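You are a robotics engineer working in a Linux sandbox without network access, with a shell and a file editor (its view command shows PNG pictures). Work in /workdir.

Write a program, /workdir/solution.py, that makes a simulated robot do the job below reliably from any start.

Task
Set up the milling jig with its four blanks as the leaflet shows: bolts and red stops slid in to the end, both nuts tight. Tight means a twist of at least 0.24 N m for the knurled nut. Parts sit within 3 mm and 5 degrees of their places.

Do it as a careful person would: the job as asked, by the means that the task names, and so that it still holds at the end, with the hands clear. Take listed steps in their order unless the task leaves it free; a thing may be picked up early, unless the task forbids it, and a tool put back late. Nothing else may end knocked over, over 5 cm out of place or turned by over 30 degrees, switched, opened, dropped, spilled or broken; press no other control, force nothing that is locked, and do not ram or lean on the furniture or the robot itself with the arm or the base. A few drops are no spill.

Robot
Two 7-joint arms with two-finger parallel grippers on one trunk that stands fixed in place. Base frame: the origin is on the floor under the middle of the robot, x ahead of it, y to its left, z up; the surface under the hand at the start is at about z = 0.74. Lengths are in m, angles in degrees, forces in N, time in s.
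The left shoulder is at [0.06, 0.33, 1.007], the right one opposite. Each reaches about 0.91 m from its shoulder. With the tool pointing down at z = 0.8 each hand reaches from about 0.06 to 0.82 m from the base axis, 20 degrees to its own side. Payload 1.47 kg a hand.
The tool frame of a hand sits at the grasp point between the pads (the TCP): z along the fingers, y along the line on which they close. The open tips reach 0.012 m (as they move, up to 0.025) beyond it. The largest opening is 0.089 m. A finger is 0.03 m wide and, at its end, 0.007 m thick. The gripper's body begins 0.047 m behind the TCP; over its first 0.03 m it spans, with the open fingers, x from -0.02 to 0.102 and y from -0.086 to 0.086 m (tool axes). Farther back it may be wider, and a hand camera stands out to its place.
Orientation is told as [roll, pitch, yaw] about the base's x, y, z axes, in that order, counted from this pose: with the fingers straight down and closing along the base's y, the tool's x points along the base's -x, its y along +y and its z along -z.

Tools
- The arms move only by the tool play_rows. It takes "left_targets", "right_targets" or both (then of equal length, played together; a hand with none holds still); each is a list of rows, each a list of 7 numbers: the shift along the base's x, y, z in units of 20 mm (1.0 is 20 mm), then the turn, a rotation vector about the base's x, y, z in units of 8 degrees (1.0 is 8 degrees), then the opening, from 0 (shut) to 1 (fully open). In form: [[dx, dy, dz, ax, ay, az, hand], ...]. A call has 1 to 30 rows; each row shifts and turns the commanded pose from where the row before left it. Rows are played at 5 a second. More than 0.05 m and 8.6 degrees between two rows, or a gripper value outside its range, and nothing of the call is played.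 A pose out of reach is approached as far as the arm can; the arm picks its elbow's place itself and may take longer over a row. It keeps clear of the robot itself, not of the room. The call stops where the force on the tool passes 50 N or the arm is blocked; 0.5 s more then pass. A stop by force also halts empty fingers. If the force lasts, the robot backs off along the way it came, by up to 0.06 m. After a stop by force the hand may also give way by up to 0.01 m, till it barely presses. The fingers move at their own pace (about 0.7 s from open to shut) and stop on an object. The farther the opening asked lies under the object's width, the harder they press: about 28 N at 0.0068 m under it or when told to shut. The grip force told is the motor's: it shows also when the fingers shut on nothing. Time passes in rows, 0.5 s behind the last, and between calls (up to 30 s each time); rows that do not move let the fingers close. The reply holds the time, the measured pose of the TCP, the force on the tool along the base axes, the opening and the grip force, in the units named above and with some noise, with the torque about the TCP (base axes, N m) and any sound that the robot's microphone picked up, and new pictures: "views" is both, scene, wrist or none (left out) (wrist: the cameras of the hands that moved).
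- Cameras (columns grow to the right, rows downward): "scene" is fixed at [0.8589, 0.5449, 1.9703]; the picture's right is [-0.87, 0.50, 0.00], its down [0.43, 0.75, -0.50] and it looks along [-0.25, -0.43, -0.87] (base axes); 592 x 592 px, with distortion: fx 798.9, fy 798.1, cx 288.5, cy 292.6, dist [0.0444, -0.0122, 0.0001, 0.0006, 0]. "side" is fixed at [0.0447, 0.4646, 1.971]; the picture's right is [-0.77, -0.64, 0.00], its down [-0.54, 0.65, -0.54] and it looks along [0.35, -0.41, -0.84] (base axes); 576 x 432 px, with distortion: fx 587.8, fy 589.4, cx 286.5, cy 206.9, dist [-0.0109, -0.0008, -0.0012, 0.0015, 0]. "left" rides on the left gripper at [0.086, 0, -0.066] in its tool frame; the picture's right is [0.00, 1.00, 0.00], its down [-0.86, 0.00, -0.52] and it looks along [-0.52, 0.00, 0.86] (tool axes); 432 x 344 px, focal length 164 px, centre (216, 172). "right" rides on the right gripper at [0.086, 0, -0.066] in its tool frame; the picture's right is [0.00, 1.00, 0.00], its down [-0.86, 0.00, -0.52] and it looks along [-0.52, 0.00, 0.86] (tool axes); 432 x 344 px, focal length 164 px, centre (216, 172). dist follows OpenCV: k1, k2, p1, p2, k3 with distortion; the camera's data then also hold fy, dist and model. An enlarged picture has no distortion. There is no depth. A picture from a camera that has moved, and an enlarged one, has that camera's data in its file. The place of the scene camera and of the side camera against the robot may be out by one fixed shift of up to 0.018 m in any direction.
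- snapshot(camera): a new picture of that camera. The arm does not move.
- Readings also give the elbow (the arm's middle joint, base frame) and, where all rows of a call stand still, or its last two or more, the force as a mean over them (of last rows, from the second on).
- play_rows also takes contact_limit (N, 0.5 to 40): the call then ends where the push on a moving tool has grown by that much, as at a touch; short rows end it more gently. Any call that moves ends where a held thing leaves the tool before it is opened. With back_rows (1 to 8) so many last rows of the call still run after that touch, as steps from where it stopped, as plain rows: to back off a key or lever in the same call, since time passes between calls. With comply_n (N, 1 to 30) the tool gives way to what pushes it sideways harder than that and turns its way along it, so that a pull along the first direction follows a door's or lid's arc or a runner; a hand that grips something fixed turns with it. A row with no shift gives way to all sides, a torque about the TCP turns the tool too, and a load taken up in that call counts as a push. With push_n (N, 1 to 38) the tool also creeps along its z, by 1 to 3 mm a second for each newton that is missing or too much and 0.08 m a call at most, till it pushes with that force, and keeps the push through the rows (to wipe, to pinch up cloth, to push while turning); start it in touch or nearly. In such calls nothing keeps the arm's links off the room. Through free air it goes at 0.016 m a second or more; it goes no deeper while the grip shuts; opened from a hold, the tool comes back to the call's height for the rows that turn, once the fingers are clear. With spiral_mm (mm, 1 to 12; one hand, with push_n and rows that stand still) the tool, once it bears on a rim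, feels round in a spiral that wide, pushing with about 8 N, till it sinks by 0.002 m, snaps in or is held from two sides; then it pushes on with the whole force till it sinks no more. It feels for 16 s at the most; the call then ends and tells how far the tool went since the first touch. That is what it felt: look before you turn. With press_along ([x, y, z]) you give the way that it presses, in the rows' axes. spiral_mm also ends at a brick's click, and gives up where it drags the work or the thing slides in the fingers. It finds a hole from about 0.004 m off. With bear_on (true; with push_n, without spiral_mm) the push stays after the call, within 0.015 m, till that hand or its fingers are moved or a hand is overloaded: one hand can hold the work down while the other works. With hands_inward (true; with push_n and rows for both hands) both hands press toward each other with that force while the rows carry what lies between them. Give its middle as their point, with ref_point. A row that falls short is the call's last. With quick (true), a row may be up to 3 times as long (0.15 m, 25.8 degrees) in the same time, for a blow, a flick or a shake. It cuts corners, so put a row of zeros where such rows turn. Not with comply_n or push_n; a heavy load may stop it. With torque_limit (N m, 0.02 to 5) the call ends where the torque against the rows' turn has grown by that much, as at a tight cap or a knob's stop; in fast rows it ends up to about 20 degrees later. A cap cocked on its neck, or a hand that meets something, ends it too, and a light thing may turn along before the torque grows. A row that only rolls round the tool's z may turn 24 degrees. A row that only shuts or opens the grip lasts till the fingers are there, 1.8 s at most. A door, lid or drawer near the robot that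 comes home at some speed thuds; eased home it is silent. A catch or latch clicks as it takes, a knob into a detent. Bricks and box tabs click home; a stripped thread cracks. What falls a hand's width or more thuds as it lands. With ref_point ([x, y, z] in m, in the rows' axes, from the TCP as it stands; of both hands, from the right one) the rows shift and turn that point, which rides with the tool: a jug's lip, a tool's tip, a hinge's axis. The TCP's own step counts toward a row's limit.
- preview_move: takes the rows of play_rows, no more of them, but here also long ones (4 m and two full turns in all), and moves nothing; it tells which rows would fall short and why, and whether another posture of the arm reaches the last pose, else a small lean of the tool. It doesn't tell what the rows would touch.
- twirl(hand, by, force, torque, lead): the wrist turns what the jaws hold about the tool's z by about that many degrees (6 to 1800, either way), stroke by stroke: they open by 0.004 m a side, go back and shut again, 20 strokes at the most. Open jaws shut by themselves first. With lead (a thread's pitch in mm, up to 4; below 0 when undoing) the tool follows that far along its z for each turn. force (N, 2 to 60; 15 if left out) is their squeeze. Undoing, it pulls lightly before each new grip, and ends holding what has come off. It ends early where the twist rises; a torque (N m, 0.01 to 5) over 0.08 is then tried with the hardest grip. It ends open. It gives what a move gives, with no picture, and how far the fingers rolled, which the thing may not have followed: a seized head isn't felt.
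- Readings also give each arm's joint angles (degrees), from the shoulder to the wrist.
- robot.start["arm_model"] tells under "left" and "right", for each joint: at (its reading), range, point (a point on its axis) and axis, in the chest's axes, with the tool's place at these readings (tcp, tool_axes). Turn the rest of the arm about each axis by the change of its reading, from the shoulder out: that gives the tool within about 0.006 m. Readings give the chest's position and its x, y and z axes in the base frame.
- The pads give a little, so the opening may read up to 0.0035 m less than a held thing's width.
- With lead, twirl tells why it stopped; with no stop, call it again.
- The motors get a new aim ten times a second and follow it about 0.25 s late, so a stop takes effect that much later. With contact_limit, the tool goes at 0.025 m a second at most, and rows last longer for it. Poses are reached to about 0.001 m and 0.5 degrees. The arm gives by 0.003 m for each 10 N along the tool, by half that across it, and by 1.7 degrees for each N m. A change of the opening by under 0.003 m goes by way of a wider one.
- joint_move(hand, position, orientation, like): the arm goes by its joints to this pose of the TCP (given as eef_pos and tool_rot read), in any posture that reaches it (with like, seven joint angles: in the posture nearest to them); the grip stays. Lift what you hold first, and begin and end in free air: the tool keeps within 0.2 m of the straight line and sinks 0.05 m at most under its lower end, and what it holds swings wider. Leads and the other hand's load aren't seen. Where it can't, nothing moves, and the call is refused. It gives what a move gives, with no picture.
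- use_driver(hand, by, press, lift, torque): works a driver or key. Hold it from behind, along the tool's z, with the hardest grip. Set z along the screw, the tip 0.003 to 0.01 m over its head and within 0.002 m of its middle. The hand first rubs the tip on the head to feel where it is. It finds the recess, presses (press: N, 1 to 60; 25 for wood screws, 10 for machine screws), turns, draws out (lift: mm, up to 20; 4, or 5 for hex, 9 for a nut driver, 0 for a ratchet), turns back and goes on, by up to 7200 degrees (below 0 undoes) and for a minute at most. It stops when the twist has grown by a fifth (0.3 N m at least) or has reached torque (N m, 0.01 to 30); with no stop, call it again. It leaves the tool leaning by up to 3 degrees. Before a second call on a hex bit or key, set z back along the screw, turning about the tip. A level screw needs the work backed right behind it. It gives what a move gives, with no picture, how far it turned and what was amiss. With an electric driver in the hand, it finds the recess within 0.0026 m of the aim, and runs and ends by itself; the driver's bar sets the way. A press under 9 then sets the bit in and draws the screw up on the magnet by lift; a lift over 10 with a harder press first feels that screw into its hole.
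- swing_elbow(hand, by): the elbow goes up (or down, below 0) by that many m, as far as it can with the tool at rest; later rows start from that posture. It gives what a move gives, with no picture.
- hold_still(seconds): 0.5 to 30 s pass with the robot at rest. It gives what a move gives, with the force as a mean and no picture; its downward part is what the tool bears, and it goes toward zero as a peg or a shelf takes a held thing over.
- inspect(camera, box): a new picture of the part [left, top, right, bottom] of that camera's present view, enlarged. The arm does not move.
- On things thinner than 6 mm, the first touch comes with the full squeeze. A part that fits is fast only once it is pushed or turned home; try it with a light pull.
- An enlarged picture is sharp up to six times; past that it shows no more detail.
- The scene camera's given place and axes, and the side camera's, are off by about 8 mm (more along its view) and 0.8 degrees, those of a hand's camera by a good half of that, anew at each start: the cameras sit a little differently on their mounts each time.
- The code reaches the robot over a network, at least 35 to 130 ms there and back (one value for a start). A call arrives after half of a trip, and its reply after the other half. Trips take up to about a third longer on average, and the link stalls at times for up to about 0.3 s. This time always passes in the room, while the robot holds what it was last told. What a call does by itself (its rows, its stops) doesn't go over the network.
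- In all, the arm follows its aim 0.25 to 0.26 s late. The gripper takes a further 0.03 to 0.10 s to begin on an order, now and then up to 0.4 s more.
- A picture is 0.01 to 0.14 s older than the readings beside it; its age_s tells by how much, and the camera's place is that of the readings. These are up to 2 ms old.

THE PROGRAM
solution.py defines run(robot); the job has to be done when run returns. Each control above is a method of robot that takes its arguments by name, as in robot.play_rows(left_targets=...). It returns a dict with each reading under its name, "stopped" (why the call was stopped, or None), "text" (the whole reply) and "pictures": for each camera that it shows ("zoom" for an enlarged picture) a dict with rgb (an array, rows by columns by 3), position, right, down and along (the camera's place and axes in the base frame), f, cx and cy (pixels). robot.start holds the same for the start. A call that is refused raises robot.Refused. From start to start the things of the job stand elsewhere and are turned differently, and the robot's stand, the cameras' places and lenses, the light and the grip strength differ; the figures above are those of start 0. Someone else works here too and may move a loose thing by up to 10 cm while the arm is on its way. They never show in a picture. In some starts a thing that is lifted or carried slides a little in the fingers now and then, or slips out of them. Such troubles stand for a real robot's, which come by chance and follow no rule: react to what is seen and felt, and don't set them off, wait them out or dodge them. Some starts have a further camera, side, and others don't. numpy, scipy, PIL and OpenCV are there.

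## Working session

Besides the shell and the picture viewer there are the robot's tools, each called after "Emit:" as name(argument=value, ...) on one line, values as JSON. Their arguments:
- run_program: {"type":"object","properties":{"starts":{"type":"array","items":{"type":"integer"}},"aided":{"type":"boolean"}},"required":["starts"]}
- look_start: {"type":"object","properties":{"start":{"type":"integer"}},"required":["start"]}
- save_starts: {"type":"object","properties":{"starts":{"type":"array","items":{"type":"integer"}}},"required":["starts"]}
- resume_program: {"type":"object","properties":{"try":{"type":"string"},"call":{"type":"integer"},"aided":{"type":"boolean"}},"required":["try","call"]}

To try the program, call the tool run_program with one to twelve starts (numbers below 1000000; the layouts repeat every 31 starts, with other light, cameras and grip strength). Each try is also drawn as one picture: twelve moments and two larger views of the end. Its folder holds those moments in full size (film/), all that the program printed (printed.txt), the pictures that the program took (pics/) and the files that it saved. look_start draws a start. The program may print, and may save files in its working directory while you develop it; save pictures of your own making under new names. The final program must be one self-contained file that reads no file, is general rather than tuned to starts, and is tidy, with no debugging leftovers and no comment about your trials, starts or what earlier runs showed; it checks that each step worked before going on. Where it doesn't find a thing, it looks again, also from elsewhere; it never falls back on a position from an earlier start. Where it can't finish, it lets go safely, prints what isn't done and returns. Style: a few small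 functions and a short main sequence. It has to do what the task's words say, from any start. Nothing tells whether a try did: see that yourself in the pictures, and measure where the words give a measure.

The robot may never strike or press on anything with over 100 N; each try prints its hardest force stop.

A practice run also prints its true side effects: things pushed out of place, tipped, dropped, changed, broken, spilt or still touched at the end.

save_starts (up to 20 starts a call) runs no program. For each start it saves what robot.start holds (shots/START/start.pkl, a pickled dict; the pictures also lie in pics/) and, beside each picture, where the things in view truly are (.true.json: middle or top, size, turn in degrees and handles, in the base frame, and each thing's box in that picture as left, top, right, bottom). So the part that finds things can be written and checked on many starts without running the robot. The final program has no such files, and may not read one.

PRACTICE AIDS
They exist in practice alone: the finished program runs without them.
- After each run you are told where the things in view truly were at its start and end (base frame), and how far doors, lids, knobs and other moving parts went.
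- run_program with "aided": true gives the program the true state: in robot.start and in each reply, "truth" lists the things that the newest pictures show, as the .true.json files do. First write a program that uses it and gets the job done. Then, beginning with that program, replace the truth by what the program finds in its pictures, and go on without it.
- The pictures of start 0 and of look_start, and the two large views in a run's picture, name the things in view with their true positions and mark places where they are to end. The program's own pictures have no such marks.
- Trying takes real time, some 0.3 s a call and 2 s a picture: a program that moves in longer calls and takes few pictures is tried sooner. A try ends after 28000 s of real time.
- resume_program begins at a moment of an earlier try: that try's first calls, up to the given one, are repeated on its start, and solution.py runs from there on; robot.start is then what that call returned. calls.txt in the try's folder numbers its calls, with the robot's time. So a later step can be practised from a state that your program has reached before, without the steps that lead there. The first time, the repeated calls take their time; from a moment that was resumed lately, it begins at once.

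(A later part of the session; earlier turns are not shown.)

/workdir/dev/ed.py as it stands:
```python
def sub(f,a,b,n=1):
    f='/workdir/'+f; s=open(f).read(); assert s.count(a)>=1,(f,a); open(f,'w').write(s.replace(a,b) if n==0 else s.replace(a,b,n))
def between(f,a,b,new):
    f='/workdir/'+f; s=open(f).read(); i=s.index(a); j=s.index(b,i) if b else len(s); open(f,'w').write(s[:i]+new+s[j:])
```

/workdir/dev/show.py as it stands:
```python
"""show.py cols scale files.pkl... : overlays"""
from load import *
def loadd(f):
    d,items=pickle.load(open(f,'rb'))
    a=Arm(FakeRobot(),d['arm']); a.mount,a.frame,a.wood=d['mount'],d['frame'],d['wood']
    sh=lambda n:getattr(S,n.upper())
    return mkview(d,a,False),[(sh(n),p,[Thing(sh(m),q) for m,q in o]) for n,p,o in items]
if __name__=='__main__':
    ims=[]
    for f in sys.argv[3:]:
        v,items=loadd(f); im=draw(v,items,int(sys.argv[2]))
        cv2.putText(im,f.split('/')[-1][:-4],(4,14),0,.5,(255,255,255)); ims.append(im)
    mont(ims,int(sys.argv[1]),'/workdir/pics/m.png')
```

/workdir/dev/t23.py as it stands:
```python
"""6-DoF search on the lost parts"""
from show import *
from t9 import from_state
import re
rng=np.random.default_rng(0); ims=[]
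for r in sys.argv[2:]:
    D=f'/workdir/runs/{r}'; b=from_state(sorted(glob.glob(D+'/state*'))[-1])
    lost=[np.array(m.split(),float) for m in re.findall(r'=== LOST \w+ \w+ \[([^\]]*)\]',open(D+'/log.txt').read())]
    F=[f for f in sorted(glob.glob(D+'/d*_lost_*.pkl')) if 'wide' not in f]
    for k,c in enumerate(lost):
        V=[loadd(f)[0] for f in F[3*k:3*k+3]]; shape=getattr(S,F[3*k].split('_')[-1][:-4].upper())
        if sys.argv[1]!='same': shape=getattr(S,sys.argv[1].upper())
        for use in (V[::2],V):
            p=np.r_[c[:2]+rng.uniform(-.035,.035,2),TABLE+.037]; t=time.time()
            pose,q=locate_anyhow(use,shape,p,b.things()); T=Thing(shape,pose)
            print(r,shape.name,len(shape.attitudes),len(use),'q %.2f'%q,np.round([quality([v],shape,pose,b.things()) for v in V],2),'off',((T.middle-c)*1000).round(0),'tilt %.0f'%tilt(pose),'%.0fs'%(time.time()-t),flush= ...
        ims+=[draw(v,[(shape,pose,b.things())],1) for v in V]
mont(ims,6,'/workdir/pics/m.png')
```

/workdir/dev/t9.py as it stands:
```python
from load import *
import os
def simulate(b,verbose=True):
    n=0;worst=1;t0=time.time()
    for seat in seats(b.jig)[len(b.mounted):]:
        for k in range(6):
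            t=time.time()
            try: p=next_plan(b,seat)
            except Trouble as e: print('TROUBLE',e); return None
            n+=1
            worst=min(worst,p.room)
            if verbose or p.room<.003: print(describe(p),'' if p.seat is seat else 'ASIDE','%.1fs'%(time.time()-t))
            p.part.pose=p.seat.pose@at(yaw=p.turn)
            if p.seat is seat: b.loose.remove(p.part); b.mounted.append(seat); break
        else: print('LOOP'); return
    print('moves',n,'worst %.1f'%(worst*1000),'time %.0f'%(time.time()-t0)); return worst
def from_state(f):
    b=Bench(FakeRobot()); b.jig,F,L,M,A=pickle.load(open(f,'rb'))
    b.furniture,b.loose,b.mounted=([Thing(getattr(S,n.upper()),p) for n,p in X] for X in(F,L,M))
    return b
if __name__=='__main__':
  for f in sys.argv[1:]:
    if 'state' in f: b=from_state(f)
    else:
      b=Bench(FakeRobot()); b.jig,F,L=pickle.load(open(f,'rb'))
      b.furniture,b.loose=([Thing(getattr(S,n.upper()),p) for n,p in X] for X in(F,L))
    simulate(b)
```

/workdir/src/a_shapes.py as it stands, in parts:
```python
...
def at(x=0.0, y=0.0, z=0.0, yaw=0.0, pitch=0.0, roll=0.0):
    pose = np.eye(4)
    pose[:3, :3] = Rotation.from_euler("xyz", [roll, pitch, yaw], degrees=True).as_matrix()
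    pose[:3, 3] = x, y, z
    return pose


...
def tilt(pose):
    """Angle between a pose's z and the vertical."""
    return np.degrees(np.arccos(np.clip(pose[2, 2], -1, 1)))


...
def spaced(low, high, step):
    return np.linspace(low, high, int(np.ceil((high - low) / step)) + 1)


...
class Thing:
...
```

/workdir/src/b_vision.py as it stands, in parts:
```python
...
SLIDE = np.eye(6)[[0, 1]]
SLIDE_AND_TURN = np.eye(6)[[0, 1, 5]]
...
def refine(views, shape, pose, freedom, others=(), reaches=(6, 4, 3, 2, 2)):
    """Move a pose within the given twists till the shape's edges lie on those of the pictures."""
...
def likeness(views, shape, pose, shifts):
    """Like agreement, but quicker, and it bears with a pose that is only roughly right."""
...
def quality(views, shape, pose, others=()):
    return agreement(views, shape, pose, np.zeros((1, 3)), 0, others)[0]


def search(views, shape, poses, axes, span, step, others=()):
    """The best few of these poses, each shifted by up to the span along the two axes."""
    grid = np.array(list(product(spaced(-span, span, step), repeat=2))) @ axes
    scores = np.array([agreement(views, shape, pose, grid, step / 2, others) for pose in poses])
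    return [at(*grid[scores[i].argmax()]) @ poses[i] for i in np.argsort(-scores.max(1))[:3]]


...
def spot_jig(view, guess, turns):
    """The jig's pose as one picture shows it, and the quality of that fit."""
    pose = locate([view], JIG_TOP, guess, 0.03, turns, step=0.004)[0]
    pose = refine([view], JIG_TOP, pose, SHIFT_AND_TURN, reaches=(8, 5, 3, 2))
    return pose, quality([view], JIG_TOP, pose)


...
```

View /workdir/pics/m.png

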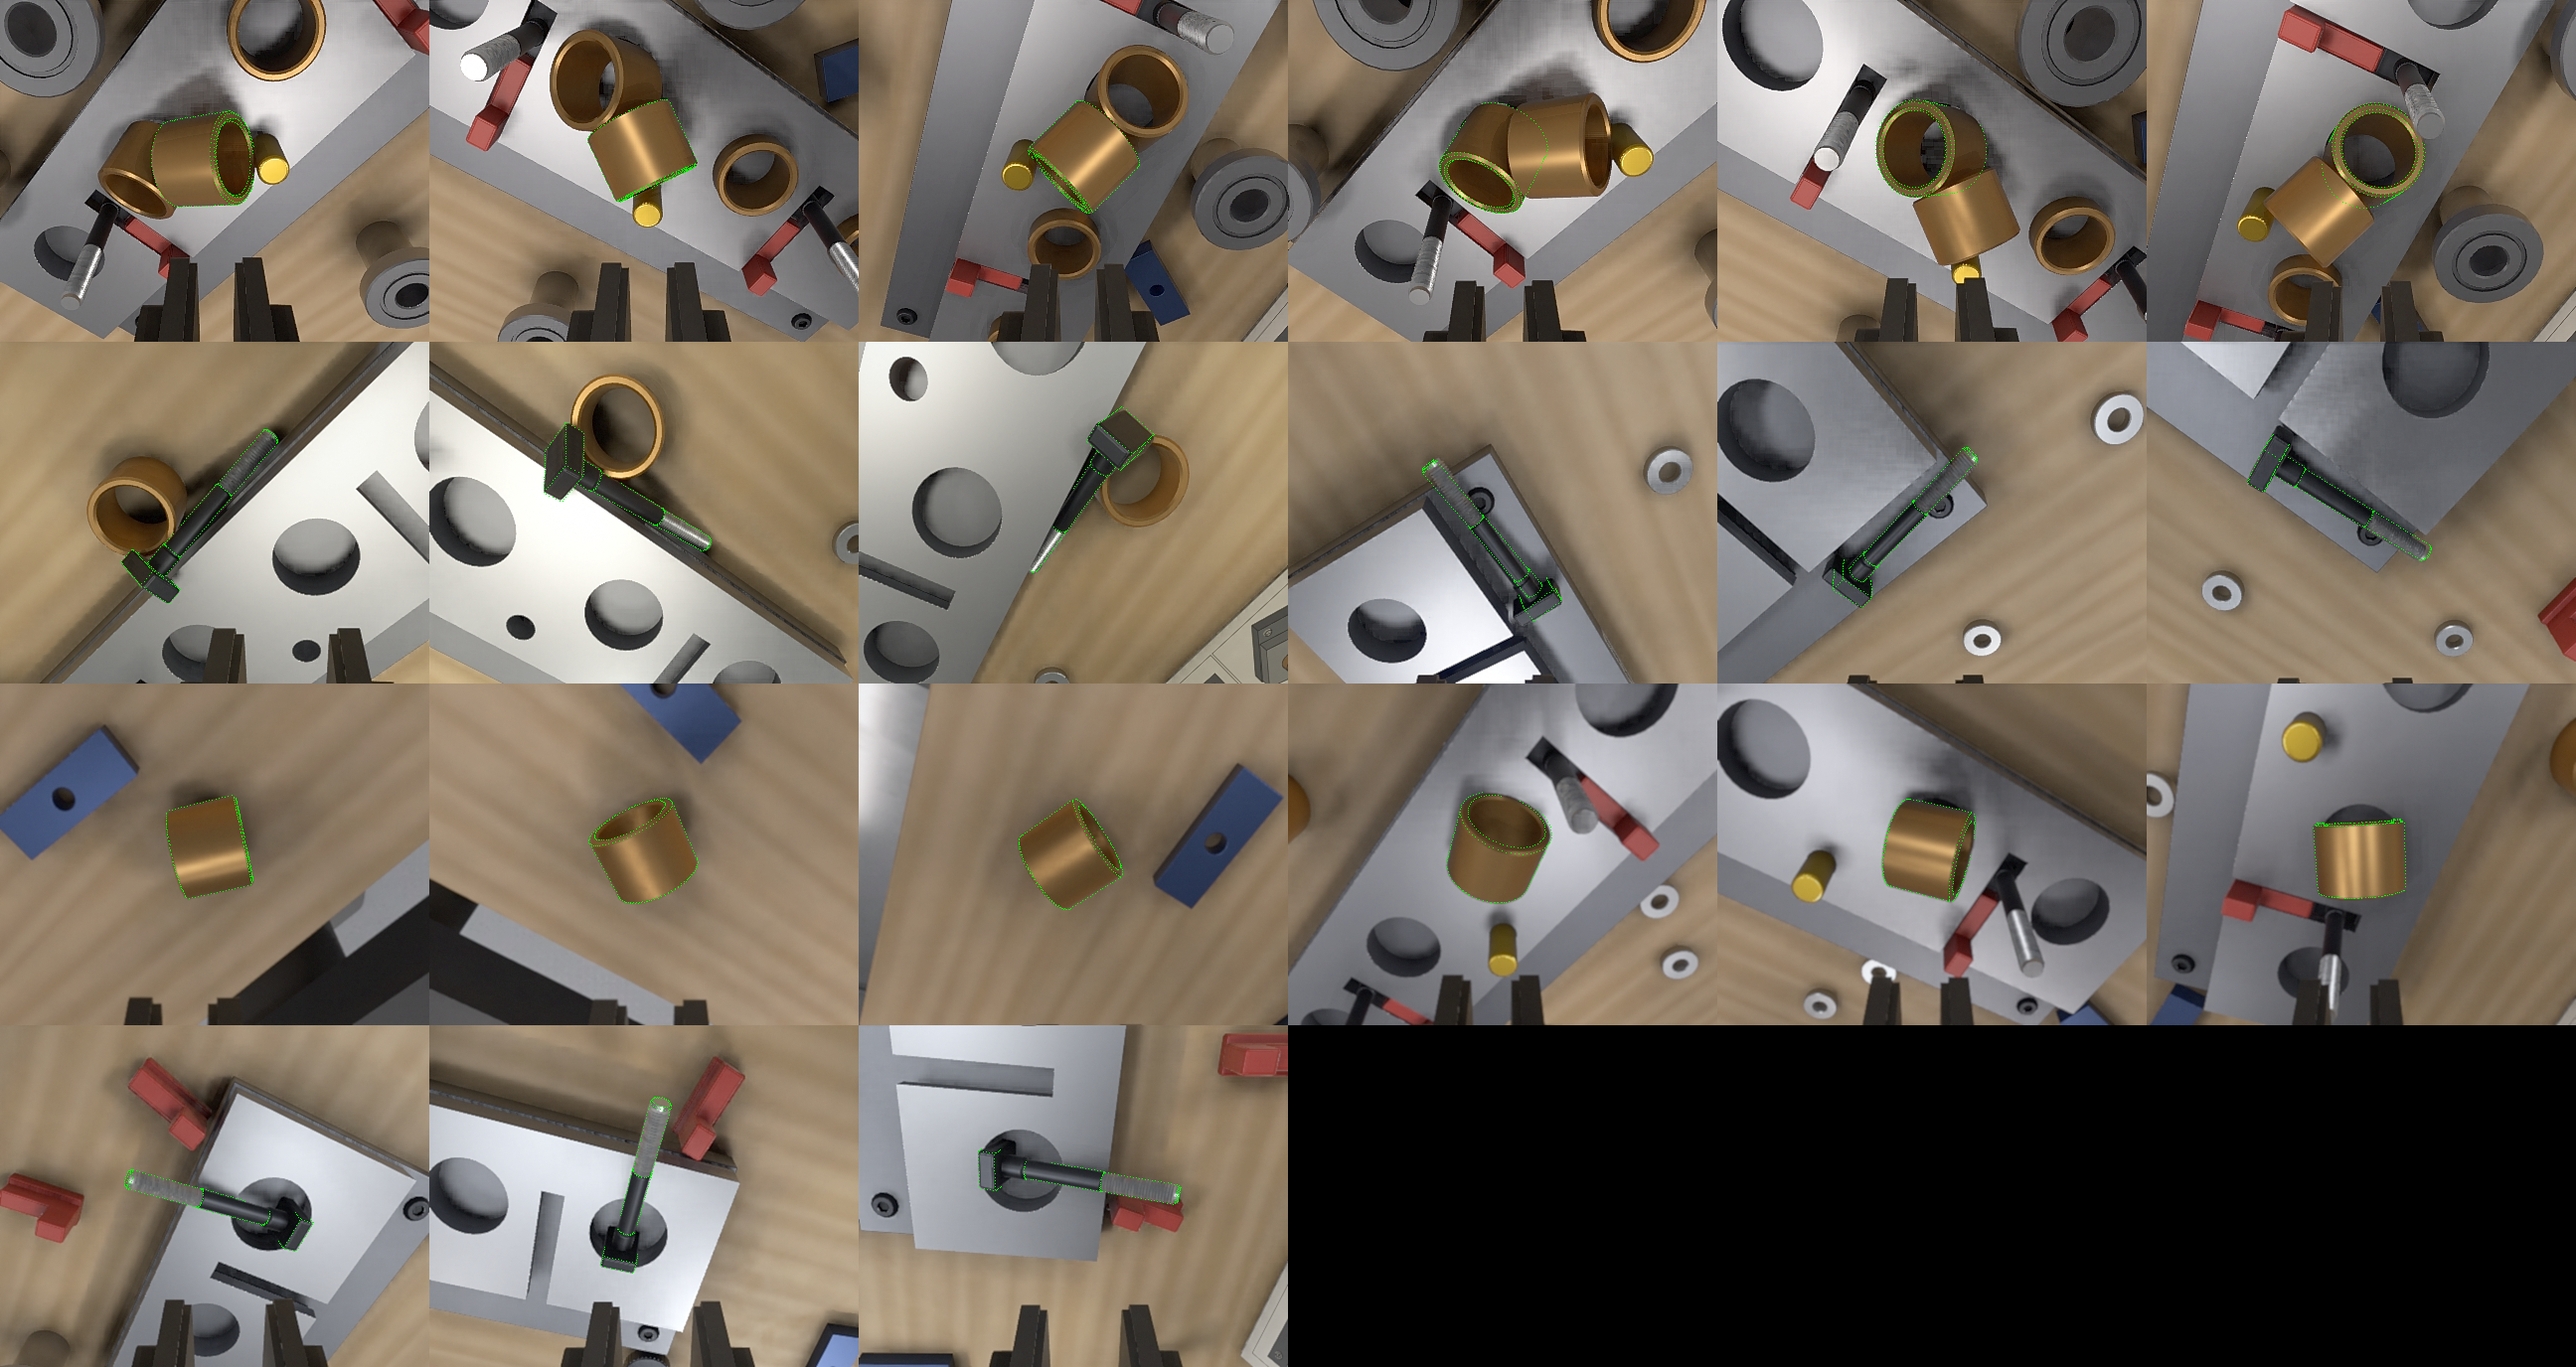

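```bash
cd /workdir/dev && cat > e7.py <<'EOF'
from ed import *
between('src/b_vision.py','def locate_anyhow(','def spot_jig(','''def best_fit(views, shape, poses, freedom, others, reaches=(6, 4, 3, 2, 2)):
    """The best of these poses once each is refined, and the quality of that fit."""
    fits = [refine(views, shape, pose, freedom, others, reaches) for pose in poses]
    return max(((pose, quality(views, shape, pose, others)) for pose in fits), key=lambda fit: fit[1])


def locate(views, shape, guess, span, turns=(0,), others=(), step=0.001):
    """The pose of a thing that rests near the guess, and the quality of that fit."""
    middle = Thing(shape, guess).middle
    poses = [at(*middle, turn) @ at(*-middle) @ guess for turn in turns]
    freedom = SLIDE_AND_TURN if shape.period or tilt(guess) > 20 else SLIDE
    return best_fit(views, shape, search(views, shape, poses, SLIDE[:, :3], span, step, others), freedom, others)


def locate_anyhow(views, shape, point, others):
    """The pose of a thing that lies or leans in any way near this point, and the quality of that fit."""
    grid = np.array(list(product(*(spaced(-span, span, 0.005) for span in (0.04, 0.04, 0.03)))))
    poses = [at(*point) @ attitude for attitude in shape.attitudes]
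    scores = np.array([likeness(views, shape, pose, grid) for pose in poses])
    poses = [at(*grid[scores[i].argmax()]) @ poses[i] for i in np.argsort(-scores.max(1))[:10]]
    for _ in range(2):
        pose, score = best_fit(views, shape, poses, np.eye(6), others, reaches=(9, 7, 5, 4, 3, 2, 2))
        poses = [pose @ at(yaw=spin) for spin in range(0, shape.period or 1, 20)]
    return pose, score


''')
between('src/b_vision.py','def locate(views','def best_fit(','')
EOF
python e7.py && (timeout 550 python t23.py same 026_start64 026_start71 026_start73 026_start71 026_start64 & timeout 550 python t23.py bolt 026_start62 026_start72 ; wait); grep LOST ../runs/026_start72/log.txt; rm -f log.txt
```

```text
026_start62 bolt 450 2 q 0.27 [0.25 0.08 0.25] off [ 11. -31. -22.] tilt 139 31s
026_start64 bolt 450 2 q 0.53 [0.47 0.56 0.57] off [ 1.  1. -1.] tilt 117 34s
026_start62 bolt 450 3 q 0.23 [0.17 0.25 0.18] off [ 26. -77. -44.] tilt 143 37s
026_start64 bolt 450 3 q 0.55 [0.46 0.55 0.58] off [ 1.  1. -1.] tilt 117 42s
026_start62 bolt 450 2 q 0.38 [ 0.44 -0.12  0.03] off [ -5.  48. -20.] tilt 37 35s
026_start71 bolt 450 2 q 0.45 [0.39 0.15 0.4 ] off [ 10.   9. -18.] tilt 94 36s
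026_start62 bolt 450 3 q 0.30 [0.14 0.   0.28] off [-11.  44. -21.] tilt 61 47s
026_start71 bolt 450 3 q 0.49 [0.48 0.43 0.51] off [6. 7. 0.] tilt 93 47s
026_start72 bolt 450 2 q 0.19 [0.1  0.01 0.33] off [ -7. -10.   5.] tilt 155 27s
026_start73 bolt 450 2 q 0.50 [0.46 0.57 0.49] off [-2.  7. -1.] tilt 72 28s
026_start72 bolt 450 3 q 0.19 [0.09 0.27 0.24] off [ -7. -19. -12.] tilt 151 38s
026_start73 bolt 450 3 q 0.54 [0.46 0.59 0.48] off [-2.  7. -1.] tilt 72 40s
026_start72 bolt 450 2 q 0.30 [-0.    0.19  0.45] off [  3. -17. -52.] tilt 147 25s
026_start71 bolt 450 2 q 0.52 [0.49 0.4  0.52] off [6. 7. 0.] tilt 94 29s
026_start72 bolt 450 3 q 0.42 [ 0.56  0.   -0.03] off [  1. -49.   6.] tilt 7 39s
026_start71 bolt 450 3 q 0.49 [0.48 0.43 0.51] off [6. 7. 0.] tilt 93 41s
026_start64 bolt 450 2 q 0.53 [0.47 0.56 0.57] off [ 1.  1. -1.] tilt 117 28s
026_start64 bolt 450 3 q 0.55 [0.46 0.55 0.58] off [ 1.  1. -1.] tilt 117 41s
 1762 2477  453 TROUBLE === LOST bronze liner [ 0.324 -0.16   0.762] [-0.2677 -0.1592  0.022 ]
 1773 2489  453 TROUBLE === LOST bronze liner [ 0.59  -0.045  0.794] [-0.0022 -0.0432  0.054 ]
```

```bash
cd /workdir/dev && (for s in liner pin washer nut; do timeout 250 python t23.py $s 026_start64 026_start73 026_start71; done > /tmp/a.txt & for s in blank clamp stop ; do timeout 180 python t23.py $s 026_start73 026_start72; done > /tmp/b.txt ; wait); cat /tmp/a.txt /tmp/b.txt; rm -f log.txt
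```

```text
026_start64 liner 74 2 q 0.62 [0.57 0.61 0.52] off [ 28.  28. -11.] tilt 7 6s
026_start64 liner 74 3 q 0.43 [0.46 0.32 0.24] off [-53. -22.  -3.] tilt 2 9s
026_start73 liner 74 2 q 0.41 [0.31 0.09 0.49] off [  3.  47. -31.] tilt 72 7s
026_start73 liner 74 3 q 0.44 [0.56 0.23 0.17] off [ -3. -26. -29.] tilt 87 10s
026_start71 liner 74 2 q 0.47 [0.49 0.29 0.38] off [ -0.  27. -14.] tilt 95 6s
026_start71 liner 74 3 q 0.29 [0.14 0.34 0.44] off [  3. -12. -11.] tilt 75 9s
026_start64 pin 69 2 q 0.32 [0.19 0.16 0.4 ] off [-2. 13.  7.] tilt 62 3s
026_start64 pin 69 3 q 0.24 [0.28 0.27 0.09] off [ 2.  8. 17.] tilt 48 5s
026_start73 pin 69 2 q 0.31 [ 0.31 -0.05  0.  ] off [-10.   9. -26.] tilt 71 4s
026_start73 pin 69 3 q 0.60 [0.52 0.52 0.33] off [ 38. -23. -43.] tilt 91 6s
026_start71 pin 69 2 q 0.26 [0.29 0.17 0.17] off [13. 11.  9.] tilt 78 4s
026_start71 pin 69 3 q 0.32 [0.28 0.35 0.27] off [ 1.  5. 20.] tilt 70 5s
026_start64 washer 24 2 q 0.50 [0.55 0.51 0.28] off [ -3. -25.  -2.] tilt 79 3s
026_start64 washer 24 3 q 0.62 [0.64 0.59 0.37] off [  0.  -2. -12.] tilt 99 4s
026_start73 washer 24 2 q 0.28 [-0.03  0.28  0.31] off [ 22.  -9. -49.] tilt 71 3s
026_start73 washer 24 3 q 0.53 [0.47 0.32 0.42] off [-28.  10. -15.] tilt 104 3s
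026_start71 washer 24 2 q 0.50 [0.32 0.51 0.58] off [ 5.  3. -9.] tilt 105 3s
026_start71 washer 24 3 q 0.37 [0.43 0.2  0.3 ] off [  9. -15. -11.] tilt 77 3s
026_start64 nut 79 2 q 0.53 [0.61 0.48 0.4 ] off [25. 25.  3.] tilt 6 6s
026_start64 nut 79 3 q 0.54 [0.47 0.59 0.32] off [ -7.   6. -15.] tilt 100 7s
026_start73 nut 79 2 q 0.30 [0.26 0.16 0.31] off [-19.   3.   4.] tilt 96 6s
026_start73 nut 79 3 q 0.53 [0.56 0.36 0.41] off [-44.   8. -19.] tilt 57 9s
026_start71 nut 79 2 q 0.48 [0.42 0.33 0.34] off [ 17.  36. -20.] tilt 72 5s
026_start71 nut 79 3 q 0.36 [0.18 0.54 0.31] off [ 7.  4. 26.] tilt 70 7s
026_start73 blank 288 2 q 0.35 [0.26 0.21 0.52] off [ -8.  34. -49.] tilt 88 16s
026_start73 blank 288 3 q 0.41 [0.45 0.41 0.21] off [ -5. -18. -31.] tilt 88 22s
026_start72 blank 288 2 q 0.30 [0.33 0.19 0.25] off [  8. -11.  -1.] tilt 64 18s
026_start72 blank 288 3 q 0.31 [0.47 0.39 0.  ] off [26. 30. 15.] tilt 96 27s
026_start72 blank 288 2 q 0.00 [0.   0.29 0.  ] off [ 16.  -4. -47.] tilt 90 16s
026_start72 blank 288 3 q 0.45 [0.28 0.48 0.46] off [ 5.  4. -8.] tilt 174 21s
026_start73 clamp 1242 2 q 0.38 [0.45 0.2  0.21] off [-22.   8. -21.] tilt 100 53s
026_start73 clamp 1242 3 q 0.34 [0.32 0.23 0.35] off [-17.   1. -13.] tilt 29 66s
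026_start72 clamp 1242 2 q 0.83 [0.69 0.59 0.8 ] off [ 69.  31. -17.] tilt 3 44s
026_start73 stop 2844 2 q 0.60 [0.56 0.51 0.51] off [ 42. -21. -28.] tilt 0 125s
```

```bash
cd /workdir && python dev/brief.py 026_start72 | tail -42 | cut -c1-200
```

```text
1214    !! TROUBLE === DROP 7 liner row 5
1217    !! | heard: thud
1217    !! TROUBLE a liner slipped out of the left hand
1229    !! recognise liner [0.6535 0.2655 0.7565] 0 0 [0.8574 0.3497]
1229    !! found liner [0.6535 0.2655] 0
1272    !! recognise liner [0.6476 0.2644 0.7565] 0 0 [0.2346 0.1555]
1290    !! recognise liner [0.8617 0.4207 0.7619] 90 -125.9 [0.1135 0.2738]
1300    !! recognise liner [0.6533 0.2762 0.7619] 90 178.4 [0.1701 0.2576]
1324    !! recognise liner [0.9305 0.5493 0.7619] 90 75.72 [0.09982 0.4592]
1333    !! recognise liner [0.8796 0.3874 0.7619] 90 69.04 [0.09236 0.2871]
1343    !! recognise liner [0.8623 0.5766 0.7619] 90 131.3 [0.1221 0.269]
1386    !! missing [[liner 1]]
1386 liner  l r7.0 L0 w44 s0 ASIDE
1407    !! recognise liner [0.8358 0.44   0.7619] 90 -129.2 [0.1249 0.2155]
       |m 0.4,-0.1 0d q0.80 |h -0.9,-0.4,0.0 -0,-0,-0 q0.76/0.70/0.64 set -0.1,0.4,0.3
1441    !! recognise liner [0.3824 0.0382 0.7565] 0 0 [0.876 0.3801]
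1441    !! found liner [0.3824 0.0382] 0
1441 liner  r r7.0 L0 w44 s0 |m 0.5,-0.2 0d q0.84
1464    !! TROUBLE === DROP 8 liner row 5
1467    !! | heard: thud
1467    !! TROUBLE a liner slipped out of the right hand
1480    !! recognise liner [0.3823 0.038  0.7565] 0 0 [0.8053 0.3289]
1480    !! found liner [0.3823 0.038 ] 0
1501    !! recognise liner [0.664  0.0203 0.7619] 90 -174.9 [0.2556 0.3418]
1522    !! recognise liner [0.3892 0.0304 0.7619] 90 -138.3 [0.1627 0.2904]
1548    !! recognise liner [0.3909 0.0391 0.7619] 90 -65.74 [0.1853 0.2821]
1583    !! recognise liner [0.396  0.0434 0.7619] 90 -52.29 [0.1897 0.2036]
1639    !! recognise liner [0.8621 0.4204 0.7619] 90 -125.8 [0.124 0.2763]
1652    !! recognise liner [0.9302 0.4409 0.7619] 90 -89.48 [0.1165 0.2358]
1661    !! recognise liner [0.8174 0.5182 0.7619] 90 162.5 [0.1047 0.1484]
1707    !! recognise liner [0.8644 0.6474 0.7619] 90 78.02 [0.04477 0.2666]
1716    !! recognise liner [0.883  0.5813 0.7619] 90 -116.6 [0.08316 0.3019]
1726    !! recognise liner [0.8659 0.5524 0.7619] 90 69.4 [0.1251 0.2751]
1726    !! missing [[liner 1]]
1726 liner  r r7.0 L0 w44 s0 |m 0.6,0.1 0d q0.85
1753    !! TROUBLE === DROP 9 liner row 10
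1757    !! TROUBLE a liner slipped out of the right hand
1757    !! TROUBLE === FAILED a liner slipped out of the right hand
1762    !! TROUBLE === LOST bronze liner [ 0.324 -0.16   0.762] [-0.2677 -0.1592  0.022 ]
1773    !! TROUBLE === LOST bronze liner [ 0.59  -0.045  0.794] [-0.0022 -0.0432  0.054 ]
      
end  1790 2504  453 
```

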